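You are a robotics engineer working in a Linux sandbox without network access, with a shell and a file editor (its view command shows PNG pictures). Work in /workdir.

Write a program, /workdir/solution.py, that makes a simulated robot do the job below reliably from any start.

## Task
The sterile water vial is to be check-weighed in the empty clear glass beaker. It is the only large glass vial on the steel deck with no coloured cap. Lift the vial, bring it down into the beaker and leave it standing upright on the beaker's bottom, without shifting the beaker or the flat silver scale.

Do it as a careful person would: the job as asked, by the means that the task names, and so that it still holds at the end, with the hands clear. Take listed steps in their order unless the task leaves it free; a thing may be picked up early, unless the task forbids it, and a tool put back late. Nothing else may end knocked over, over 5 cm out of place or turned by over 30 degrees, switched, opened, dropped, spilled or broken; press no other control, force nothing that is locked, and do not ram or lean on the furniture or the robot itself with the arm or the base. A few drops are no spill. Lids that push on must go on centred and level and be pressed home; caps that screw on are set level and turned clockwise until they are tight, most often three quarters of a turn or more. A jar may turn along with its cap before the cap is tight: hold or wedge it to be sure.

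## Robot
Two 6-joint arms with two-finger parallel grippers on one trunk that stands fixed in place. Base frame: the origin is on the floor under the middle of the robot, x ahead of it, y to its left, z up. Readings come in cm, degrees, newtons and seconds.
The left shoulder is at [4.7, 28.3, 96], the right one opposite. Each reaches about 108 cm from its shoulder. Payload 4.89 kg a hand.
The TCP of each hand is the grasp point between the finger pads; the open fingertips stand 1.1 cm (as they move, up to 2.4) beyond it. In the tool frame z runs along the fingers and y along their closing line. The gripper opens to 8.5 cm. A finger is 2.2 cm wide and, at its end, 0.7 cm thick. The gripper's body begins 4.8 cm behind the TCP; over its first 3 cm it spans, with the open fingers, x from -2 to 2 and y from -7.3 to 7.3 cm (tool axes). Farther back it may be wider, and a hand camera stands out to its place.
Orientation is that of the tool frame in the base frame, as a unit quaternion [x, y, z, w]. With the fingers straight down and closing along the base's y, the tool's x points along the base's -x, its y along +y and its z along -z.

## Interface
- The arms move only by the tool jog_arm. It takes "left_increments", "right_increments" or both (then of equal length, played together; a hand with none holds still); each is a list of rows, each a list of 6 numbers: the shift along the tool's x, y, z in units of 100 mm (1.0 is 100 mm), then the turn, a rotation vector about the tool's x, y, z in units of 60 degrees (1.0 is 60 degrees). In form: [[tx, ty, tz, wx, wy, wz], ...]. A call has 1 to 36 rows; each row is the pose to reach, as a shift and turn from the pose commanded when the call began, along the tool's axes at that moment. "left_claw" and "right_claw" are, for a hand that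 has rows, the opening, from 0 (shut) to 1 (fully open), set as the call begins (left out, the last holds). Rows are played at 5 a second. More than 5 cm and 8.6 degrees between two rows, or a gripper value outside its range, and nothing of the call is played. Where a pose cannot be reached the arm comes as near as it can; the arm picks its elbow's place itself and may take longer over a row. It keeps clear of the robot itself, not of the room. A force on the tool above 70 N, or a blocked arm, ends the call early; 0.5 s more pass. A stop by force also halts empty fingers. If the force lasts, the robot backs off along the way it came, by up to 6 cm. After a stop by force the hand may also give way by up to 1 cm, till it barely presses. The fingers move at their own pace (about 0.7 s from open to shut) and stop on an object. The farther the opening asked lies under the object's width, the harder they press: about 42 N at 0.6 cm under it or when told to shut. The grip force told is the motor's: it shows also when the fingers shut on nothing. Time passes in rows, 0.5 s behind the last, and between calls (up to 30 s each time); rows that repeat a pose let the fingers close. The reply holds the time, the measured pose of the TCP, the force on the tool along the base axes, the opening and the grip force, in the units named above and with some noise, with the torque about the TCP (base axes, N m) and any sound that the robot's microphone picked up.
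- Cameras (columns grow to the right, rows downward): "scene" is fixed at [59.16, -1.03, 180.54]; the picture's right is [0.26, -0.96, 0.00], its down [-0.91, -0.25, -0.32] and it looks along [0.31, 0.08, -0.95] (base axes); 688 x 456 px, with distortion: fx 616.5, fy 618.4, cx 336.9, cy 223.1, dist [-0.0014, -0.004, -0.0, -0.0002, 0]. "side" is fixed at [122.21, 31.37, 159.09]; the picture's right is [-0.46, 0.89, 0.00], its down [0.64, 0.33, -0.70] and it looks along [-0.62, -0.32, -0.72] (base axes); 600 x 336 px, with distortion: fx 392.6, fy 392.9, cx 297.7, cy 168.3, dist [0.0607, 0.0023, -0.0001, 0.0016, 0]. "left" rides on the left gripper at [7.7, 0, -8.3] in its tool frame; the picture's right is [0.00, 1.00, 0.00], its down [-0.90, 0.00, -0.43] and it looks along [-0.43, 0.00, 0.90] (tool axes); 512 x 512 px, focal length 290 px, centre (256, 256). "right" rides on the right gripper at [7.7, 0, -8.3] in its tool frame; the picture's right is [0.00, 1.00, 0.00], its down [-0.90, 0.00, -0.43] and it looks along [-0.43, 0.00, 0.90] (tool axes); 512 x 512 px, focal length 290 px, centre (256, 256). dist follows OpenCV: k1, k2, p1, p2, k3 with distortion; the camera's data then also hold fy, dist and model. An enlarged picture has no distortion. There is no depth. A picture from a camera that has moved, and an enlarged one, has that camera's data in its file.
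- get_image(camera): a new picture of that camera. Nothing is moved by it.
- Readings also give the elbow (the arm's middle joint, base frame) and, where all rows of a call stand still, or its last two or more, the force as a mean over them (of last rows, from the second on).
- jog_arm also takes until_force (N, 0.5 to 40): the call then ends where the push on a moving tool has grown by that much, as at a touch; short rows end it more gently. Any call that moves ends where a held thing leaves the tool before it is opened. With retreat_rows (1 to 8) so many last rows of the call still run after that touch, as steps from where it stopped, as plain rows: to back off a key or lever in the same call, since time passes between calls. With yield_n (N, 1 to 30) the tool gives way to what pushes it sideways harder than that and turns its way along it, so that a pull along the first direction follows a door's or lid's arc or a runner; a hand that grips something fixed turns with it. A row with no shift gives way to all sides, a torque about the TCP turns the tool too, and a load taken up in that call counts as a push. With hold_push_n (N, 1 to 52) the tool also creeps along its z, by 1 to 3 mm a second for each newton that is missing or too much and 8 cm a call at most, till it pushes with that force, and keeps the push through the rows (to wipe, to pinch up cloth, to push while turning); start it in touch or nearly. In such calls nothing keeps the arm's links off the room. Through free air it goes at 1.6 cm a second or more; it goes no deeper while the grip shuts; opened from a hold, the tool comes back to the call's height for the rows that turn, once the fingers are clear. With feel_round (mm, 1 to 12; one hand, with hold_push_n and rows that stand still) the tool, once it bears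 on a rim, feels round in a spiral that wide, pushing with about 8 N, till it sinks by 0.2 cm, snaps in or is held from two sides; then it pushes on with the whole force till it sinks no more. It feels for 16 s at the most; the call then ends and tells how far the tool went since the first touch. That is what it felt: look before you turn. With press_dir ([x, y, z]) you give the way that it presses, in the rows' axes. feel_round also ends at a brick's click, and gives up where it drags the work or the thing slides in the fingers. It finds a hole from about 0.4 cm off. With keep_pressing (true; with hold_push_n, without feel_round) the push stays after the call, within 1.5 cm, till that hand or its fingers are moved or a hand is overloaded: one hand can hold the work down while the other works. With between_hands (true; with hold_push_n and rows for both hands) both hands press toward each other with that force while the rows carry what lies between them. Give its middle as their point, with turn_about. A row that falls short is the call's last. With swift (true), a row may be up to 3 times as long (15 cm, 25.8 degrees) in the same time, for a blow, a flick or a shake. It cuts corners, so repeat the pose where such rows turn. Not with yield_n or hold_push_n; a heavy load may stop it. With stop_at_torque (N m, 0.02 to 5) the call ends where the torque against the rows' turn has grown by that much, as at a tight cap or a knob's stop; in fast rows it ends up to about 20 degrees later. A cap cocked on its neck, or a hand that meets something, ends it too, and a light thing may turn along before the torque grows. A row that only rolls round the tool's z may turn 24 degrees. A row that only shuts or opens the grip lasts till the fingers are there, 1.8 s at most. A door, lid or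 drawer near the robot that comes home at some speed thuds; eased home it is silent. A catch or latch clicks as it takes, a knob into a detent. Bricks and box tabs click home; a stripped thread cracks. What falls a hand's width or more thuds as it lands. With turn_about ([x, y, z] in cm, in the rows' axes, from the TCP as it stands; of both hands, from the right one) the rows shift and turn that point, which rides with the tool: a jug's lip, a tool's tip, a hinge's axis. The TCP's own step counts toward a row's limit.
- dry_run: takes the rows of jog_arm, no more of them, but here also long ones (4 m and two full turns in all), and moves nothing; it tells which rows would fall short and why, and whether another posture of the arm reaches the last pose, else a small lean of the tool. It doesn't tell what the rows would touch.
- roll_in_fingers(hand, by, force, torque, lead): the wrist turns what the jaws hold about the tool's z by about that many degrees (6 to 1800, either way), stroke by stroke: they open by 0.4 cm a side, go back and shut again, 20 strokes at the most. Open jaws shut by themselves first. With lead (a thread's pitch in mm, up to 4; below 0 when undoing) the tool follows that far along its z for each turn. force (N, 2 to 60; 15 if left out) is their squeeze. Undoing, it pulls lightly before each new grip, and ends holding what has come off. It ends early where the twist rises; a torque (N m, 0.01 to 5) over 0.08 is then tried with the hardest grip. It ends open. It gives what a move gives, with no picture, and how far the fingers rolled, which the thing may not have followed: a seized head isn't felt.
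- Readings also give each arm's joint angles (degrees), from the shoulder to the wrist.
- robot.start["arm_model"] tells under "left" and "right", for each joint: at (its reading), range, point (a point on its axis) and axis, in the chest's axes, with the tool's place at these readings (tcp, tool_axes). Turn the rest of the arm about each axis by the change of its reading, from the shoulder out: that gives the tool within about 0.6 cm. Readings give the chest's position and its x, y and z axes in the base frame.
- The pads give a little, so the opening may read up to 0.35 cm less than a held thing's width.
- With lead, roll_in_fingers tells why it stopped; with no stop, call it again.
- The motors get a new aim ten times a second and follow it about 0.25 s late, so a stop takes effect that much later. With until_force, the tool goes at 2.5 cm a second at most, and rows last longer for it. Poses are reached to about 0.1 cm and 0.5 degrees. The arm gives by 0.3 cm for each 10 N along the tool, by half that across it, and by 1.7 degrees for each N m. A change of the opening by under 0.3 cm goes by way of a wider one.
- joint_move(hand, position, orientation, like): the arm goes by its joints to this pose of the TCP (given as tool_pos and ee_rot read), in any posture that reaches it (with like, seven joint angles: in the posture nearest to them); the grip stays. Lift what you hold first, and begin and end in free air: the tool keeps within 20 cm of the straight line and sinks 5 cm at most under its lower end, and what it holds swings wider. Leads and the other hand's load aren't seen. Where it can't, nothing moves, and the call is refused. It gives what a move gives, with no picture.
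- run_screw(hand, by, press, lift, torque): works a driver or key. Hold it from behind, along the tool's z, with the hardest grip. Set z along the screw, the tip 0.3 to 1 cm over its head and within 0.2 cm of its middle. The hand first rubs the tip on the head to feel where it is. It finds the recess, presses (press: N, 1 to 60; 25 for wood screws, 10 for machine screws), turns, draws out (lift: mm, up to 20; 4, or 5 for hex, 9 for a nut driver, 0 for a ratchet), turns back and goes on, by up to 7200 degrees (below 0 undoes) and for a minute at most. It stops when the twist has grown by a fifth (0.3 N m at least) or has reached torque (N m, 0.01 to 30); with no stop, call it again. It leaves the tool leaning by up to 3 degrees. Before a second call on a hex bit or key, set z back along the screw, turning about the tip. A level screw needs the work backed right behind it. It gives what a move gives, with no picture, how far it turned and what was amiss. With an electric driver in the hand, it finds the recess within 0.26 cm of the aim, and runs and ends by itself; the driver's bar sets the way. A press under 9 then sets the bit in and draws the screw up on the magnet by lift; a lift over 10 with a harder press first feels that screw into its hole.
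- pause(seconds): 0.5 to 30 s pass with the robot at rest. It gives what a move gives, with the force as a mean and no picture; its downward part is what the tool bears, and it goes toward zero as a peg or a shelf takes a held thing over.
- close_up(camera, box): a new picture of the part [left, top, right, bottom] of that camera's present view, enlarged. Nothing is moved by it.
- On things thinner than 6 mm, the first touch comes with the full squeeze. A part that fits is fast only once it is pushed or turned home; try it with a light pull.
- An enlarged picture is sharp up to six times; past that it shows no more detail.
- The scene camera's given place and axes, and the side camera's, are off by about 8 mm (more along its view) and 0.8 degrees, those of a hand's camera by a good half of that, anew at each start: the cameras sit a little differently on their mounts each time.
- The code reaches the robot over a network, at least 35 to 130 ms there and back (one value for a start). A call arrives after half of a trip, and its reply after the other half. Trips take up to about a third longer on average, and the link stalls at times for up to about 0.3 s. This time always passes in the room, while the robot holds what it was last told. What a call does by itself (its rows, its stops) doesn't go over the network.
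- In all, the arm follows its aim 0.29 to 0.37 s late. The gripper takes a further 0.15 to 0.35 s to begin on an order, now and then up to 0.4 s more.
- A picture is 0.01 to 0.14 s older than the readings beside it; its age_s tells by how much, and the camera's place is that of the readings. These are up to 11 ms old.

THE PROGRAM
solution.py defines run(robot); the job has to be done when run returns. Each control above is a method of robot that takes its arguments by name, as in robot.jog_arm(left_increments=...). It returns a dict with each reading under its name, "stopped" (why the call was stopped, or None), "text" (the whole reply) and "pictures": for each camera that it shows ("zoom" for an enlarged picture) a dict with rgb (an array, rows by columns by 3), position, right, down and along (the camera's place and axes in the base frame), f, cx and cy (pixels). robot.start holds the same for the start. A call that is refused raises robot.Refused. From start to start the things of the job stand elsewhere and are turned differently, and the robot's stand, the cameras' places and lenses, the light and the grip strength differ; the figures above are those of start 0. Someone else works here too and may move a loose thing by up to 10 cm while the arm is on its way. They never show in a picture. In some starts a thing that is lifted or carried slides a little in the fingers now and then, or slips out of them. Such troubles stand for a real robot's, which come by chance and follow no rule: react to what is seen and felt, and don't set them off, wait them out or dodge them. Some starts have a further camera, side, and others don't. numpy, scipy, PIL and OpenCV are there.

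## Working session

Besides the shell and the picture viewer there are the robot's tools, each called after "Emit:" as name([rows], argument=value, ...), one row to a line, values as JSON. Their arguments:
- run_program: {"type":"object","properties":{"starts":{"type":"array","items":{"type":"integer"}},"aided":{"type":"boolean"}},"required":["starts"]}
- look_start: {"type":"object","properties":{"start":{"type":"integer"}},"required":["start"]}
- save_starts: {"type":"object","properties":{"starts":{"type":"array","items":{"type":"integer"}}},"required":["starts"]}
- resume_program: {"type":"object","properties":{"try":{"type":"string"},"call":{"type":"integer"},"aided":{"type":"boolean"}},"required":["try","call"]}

Start 0 reads:
time_s: 0.0
left_tool_pos: [50.43, 24.41, 116.87]
left_ee_rot: [0.0, 1.0, 0.0, 0.0]
left_wrist_force: [-1.0, -0.2, -0.2]
left_ft_torque: [0.0, 0.01, 0.01]
left_grip_width: 8.52
left_grip_force: 0.1
left_joint angles: [5.3, -4.4, 0.0, 90.4, 86.0, 90.0, 5.3]
left_elbow: [2.76, 41.63, 138.59]
right_tool_pos: [52.68, -19.07, 114.64]
right_ee_rot: [0.0, 1.0, 0.001, 0.0]
right_wrist_force: [0.1, -0.4, -0.2]
right_ft_torque: [-0.01, 0.03, 0.06]
right_grip_width: 8.51
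right_grip_force: 0.0
right_joint angles: [11.2, 1.4, 0.0, 88.1, 89.4, 89.9, 11.2]
right_elbow: [6.99, -41.18, 138.4]
chest position: [-0.01, -0.01, 96.0]
chest axes: [[1.0, 0.0, 0.0], [0.0, 1.0, 0.0], [0.0, 0.0, 1.0]]
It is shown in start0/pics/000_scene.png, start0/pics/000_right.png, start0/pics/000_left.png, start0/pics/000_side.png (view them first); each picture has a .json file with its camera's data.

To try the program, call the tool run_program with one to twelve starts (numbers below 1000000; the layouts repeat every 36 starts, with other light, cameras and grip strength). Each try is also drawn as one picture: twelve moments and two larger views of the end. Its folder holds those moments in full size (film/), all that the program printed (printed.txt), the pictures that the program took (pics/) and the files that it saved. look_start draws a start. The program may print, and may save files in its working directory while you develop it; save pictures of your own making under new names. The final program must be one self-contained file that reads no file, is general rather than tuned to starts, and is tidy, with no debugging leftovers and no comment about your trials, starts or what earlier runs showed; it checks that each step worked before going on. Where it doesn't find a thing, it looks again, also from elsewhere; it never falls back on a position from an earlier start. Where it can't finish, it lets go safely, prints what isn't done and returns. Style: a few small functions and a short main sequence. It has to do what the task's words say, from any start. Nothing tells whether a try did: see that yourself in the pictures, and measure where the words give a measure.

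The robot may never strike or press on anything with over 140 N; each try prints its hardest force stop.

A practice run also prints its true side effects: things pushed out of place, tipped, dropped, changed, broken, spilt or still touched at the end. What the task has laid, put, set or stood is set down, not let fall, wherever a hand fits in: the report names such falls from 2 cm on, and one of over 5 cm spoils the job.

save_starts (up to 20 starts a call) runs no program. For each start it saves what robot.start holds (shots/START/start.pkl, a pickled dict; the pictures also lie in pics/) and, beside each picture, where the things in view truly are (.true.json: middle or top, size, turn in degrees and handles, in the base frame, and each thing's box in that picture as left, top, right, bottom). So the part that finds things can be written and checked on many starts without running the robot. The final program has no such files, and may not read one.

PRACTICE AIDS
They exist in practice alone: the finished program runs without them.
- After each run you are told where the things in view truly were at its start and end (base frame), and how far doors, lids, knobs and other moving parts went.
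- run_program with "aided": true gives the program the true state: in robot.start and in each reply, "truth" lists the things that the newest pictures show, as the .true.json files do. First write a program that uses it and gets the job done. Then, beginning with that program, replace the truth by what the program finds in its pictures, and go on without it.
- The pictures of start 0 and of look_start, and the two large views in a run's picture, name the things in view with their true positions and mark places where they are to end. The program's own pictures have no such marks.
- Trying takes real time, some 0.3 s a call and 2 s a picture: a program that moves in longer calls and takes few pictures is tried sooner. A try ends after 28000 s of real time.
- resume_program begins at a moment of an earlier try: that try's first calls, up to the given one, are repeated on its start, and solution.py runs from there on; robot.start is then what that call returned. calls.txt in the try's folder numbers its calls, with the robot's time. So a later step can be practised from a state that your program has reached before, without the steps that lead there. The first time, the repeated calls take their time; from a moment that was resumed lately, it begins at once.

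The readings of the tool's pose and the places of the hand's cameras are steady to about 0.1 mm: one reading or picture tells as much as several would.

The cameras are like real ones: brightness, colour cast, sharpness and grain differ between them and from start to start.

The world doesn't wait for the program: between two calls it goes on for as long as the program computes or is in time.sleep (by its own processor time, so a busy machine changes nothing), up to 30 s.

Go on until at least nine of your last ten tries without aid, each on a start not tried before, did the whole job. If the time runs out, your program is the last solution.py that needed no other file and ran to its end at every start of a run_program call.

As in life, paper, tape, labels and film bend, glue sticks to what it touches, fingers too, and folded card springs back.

```bash
cd /workdir; ls -laR . | head -50; cat start0/pics/*.json; nproc; python3 -c "import cv2, scipy, numpy; print(cv2.__version__, scipy.__version__, numpy.__version__)"; pip list 2>/dev/null
```

```text
.:
total 16
drwxr-xr-x  4 agent agent 4096 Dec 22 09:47 .
drwxr-xr-x 22 root  root  4096 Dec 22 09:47 ..
drwxr-xr-x  2 agent agent 4096 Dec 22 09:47 pics
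drwxr-xr-x  3 agent agent 4096 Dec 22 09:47 start0

./pics:
total 8
drwxr-xr-x 2 agent agent 4096 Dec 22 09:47 .
drwxr-xr-x 4 agent agent 4096 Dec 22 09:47 ..

./start0:
total 12
drwxr-xr-x 3 agent agent 4096 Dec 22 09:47 .
drwxr-xr-x 4 agent agent 4096 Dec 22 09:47 ..
drwxr-xr-x 2 agent agent 4096 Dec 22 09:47 pics

./start0/pics:
total 1228
drwxr-xr-x 2 agent agent   4096 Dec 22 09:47 .
drwxr-xr-x 3 agent agent   4096 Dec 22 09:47 ..
-rw-r--r-- 1 agent agent    195 Jan  1  1970 000_left.json
-rw-r--r-- 1 agent agent 282271 Jan  1  1970 000_left.png
-rw-r--r-- 1 agent agent    191 Jan  1  1970 000_right.json
-rw-r--r-- 1 agent agent 291349 Jan  1  1970 000_right.png
-rw-r--r-- 1 agent agent    272 Jan  1  1970 000_scene.json
-rw-r--r-- 1 agent agent 386111 Jan  1  1970 000_scene.png
-rw-r--r-- 1 agent agent    274 Jan  1  1970 000_side.json
-rw-r--r-- 1 agent agent 264800 Jan  1  1970 000_side.png
{"position": [42.71, 24.47, 125.16], "right": [0.0001, 1.0, -0.0001], "down": [0.9024, -0.0001, 0.4309], "along": [0.4309, -0.0001, -0.9024], "f": 289.5, "cx": 256.0, "cy": 256.0, "age_s": 0.021}{"position": [44.93, -19.03, 122.92], "right": [-0.0, 1.0, 0.0014], "down": [0.9025, -0.0006, 0.4306], "along": [0.4306, 0.0013, -0.9025], "f": 289.5, "cx": 256.0, "cy": 256.0, "age_s": 0.05}{"position": [59.16, -1.03, 180.54], "right": [0.2633, -0.9647, 0.0], "down": [-0.9142, -0.2496, -0.3193], "along": [0.308, 0.0841, -0.9477], "f": 616.5, "cx": 336.9, "cy": 223.1, "fy": 618.4, "dist": [-0.0014, -0.004, -0.0, -0.0002, 0], "model": "radial", "age_s": 0.114}{"position": [122.21, 31.37, 159.09], "right": [-0.4604, 0.8877, 0.0], "down": [0.6365, 0.3301, -0.697], "along": [-0.6188, -0.3209, -0.7171], "f": 392.6, "cx": 297.7, "cy": 168.3, "fy": 392.9, "dist": [0.0607, 0.0023, -0.0001, 0.0016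, 0], "model": "radial", "age_s": 0.063}2
4.12.0 1.16.1 2.3.5
```

View /workdir/start0/pics/000_scene.png

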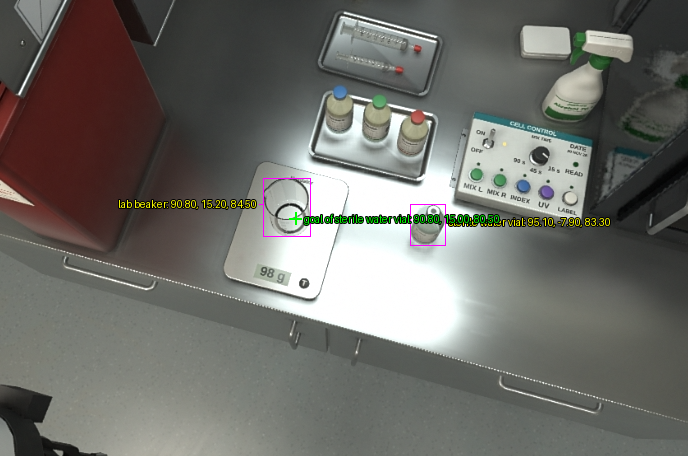

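View /workdir/start0/pics/000_right.png

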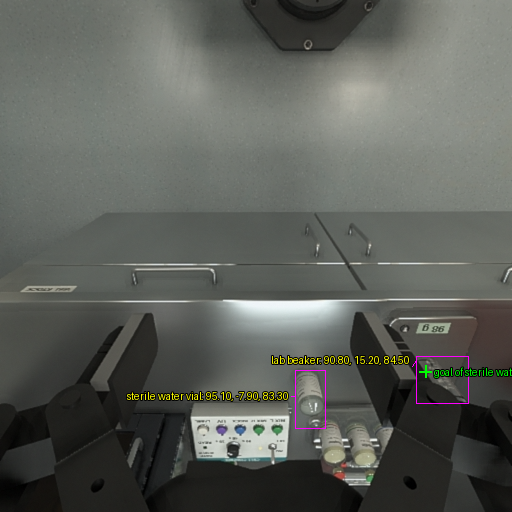

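View /workdir/start0/pics/000_left.png

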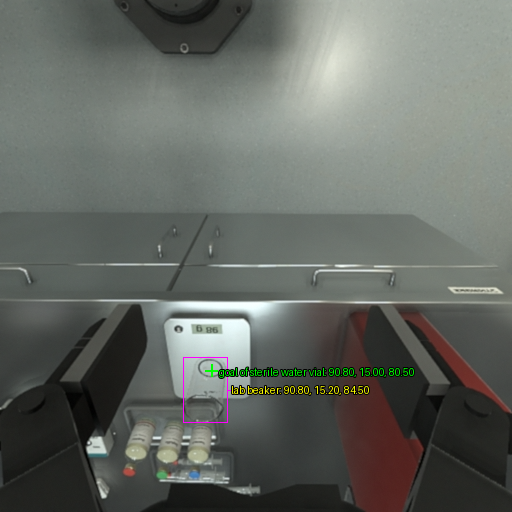

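View /workdir/start0/pics/000_side.png

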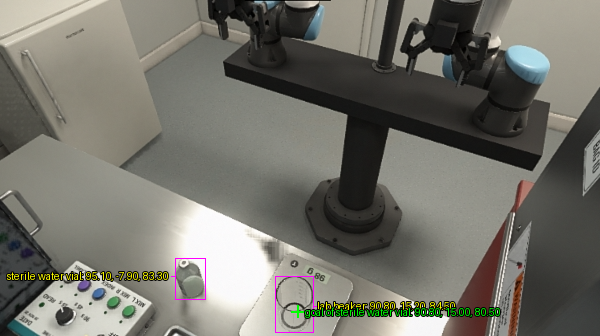

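Emit:
save_starts(starts=[0,1,2,3,4,5,6,7,8,9,10,11,12,13,14,15,16,17,18,19])

```text
shots/0: start.pkl, pics/000_scene.true.json, pics/000_right.true.json, pics/000_left.true.json, pics/000_side.true.json
shots/1: start.pkl, pics/000_scene.true.json, pics/000_right.true.json, pics/000_left.true.json, pics/000_side.true.json
shots/2: start.pkl, pics/000_scene.true.json, pics/000_right.true.json, pics/000_left.true.json, pics/000_side.true.json
shots/3: start.pkl, pics/000_scene.true.json, pics/000_right.true.json, pics/000_left.true.json, pics/000_side.true.json
shots/4: start.pkl, pics/000_scene.true.json, pics/000_right.true.json, pics/000_left.true.json, pics/000_side.true.json
shots/5: start.pkl, pics/000_scene.true.json, pics/000_right.true.json, pics/000_left.true.json, pics/000_side.true.json
shots/6: start.pkl, pics/000_scene.true.json, pics/000_right.true.json, pics/000_left.true.json, pics/000_side.true.json
shots/7: start.pkl, pics/000_scene.true.json, pics/000_right.true.json, pics/000_left.true.json, pics/000_side.true.json
shots/8: start.pkl, pics/000_scene.true.json, pics/000_right.true.json, pics/000_left.true.json, pics/000_side.true.json
shots/9: start.pkl, pics/000_scene.true.json, pics/000_right.true.json, pics/000_left.true.json, pics/000_side.true.json
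shots/10: start.pkl, pics/000_scene.true.json, pics/000_right.true.json, pics/000_left.true.json, pics/000_side.true.json
shots/11: start.pkl, pics/000_scene.true.json, pics/000_right.true.json, pics/000_left.true.json, pics/000_side.true.json
shots/12: start.pkl, pics/000_scene.true.json, pics/000_right.true.json, pics/000_left.true.json, pics/000_side.true.json
shots/13: start.pkl, pics/000_scene.true.json, pics/000_right.true.json, pics/000_left.true.json, pics/000_side.true.json
shots/14: start.pkl, pics/000_scene.true.json, pics/000_right.true.json, pics/000_left.true.json, pics/000_side.true.json
shots/15: start.pkl, pics/000_scene.true.json, pics/000_right.true.json, pics/000_left.true.json, pics/000_side.true.json
shots/16: start.pkl, pics/000_scene.true.json, pics/000_right.true.json, pics/000_left.true.json, pics/000_side.true.json
shots/17: start.pkl, pics/000_scene.true.json, pics/000_right.true.json, pics/000_left.true.json, pics/000_side.true.json
shots/18: start.pkl, pics/000_scene.true.json, pics/000_right.true.json, pics/000_left.true.json, pics/000_side.true.json
shots/19: start.pkl, pics/000_scene.true.json, pics/000_right.true.json, pics/000_left.true.json, pics/000_side.true.json
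```

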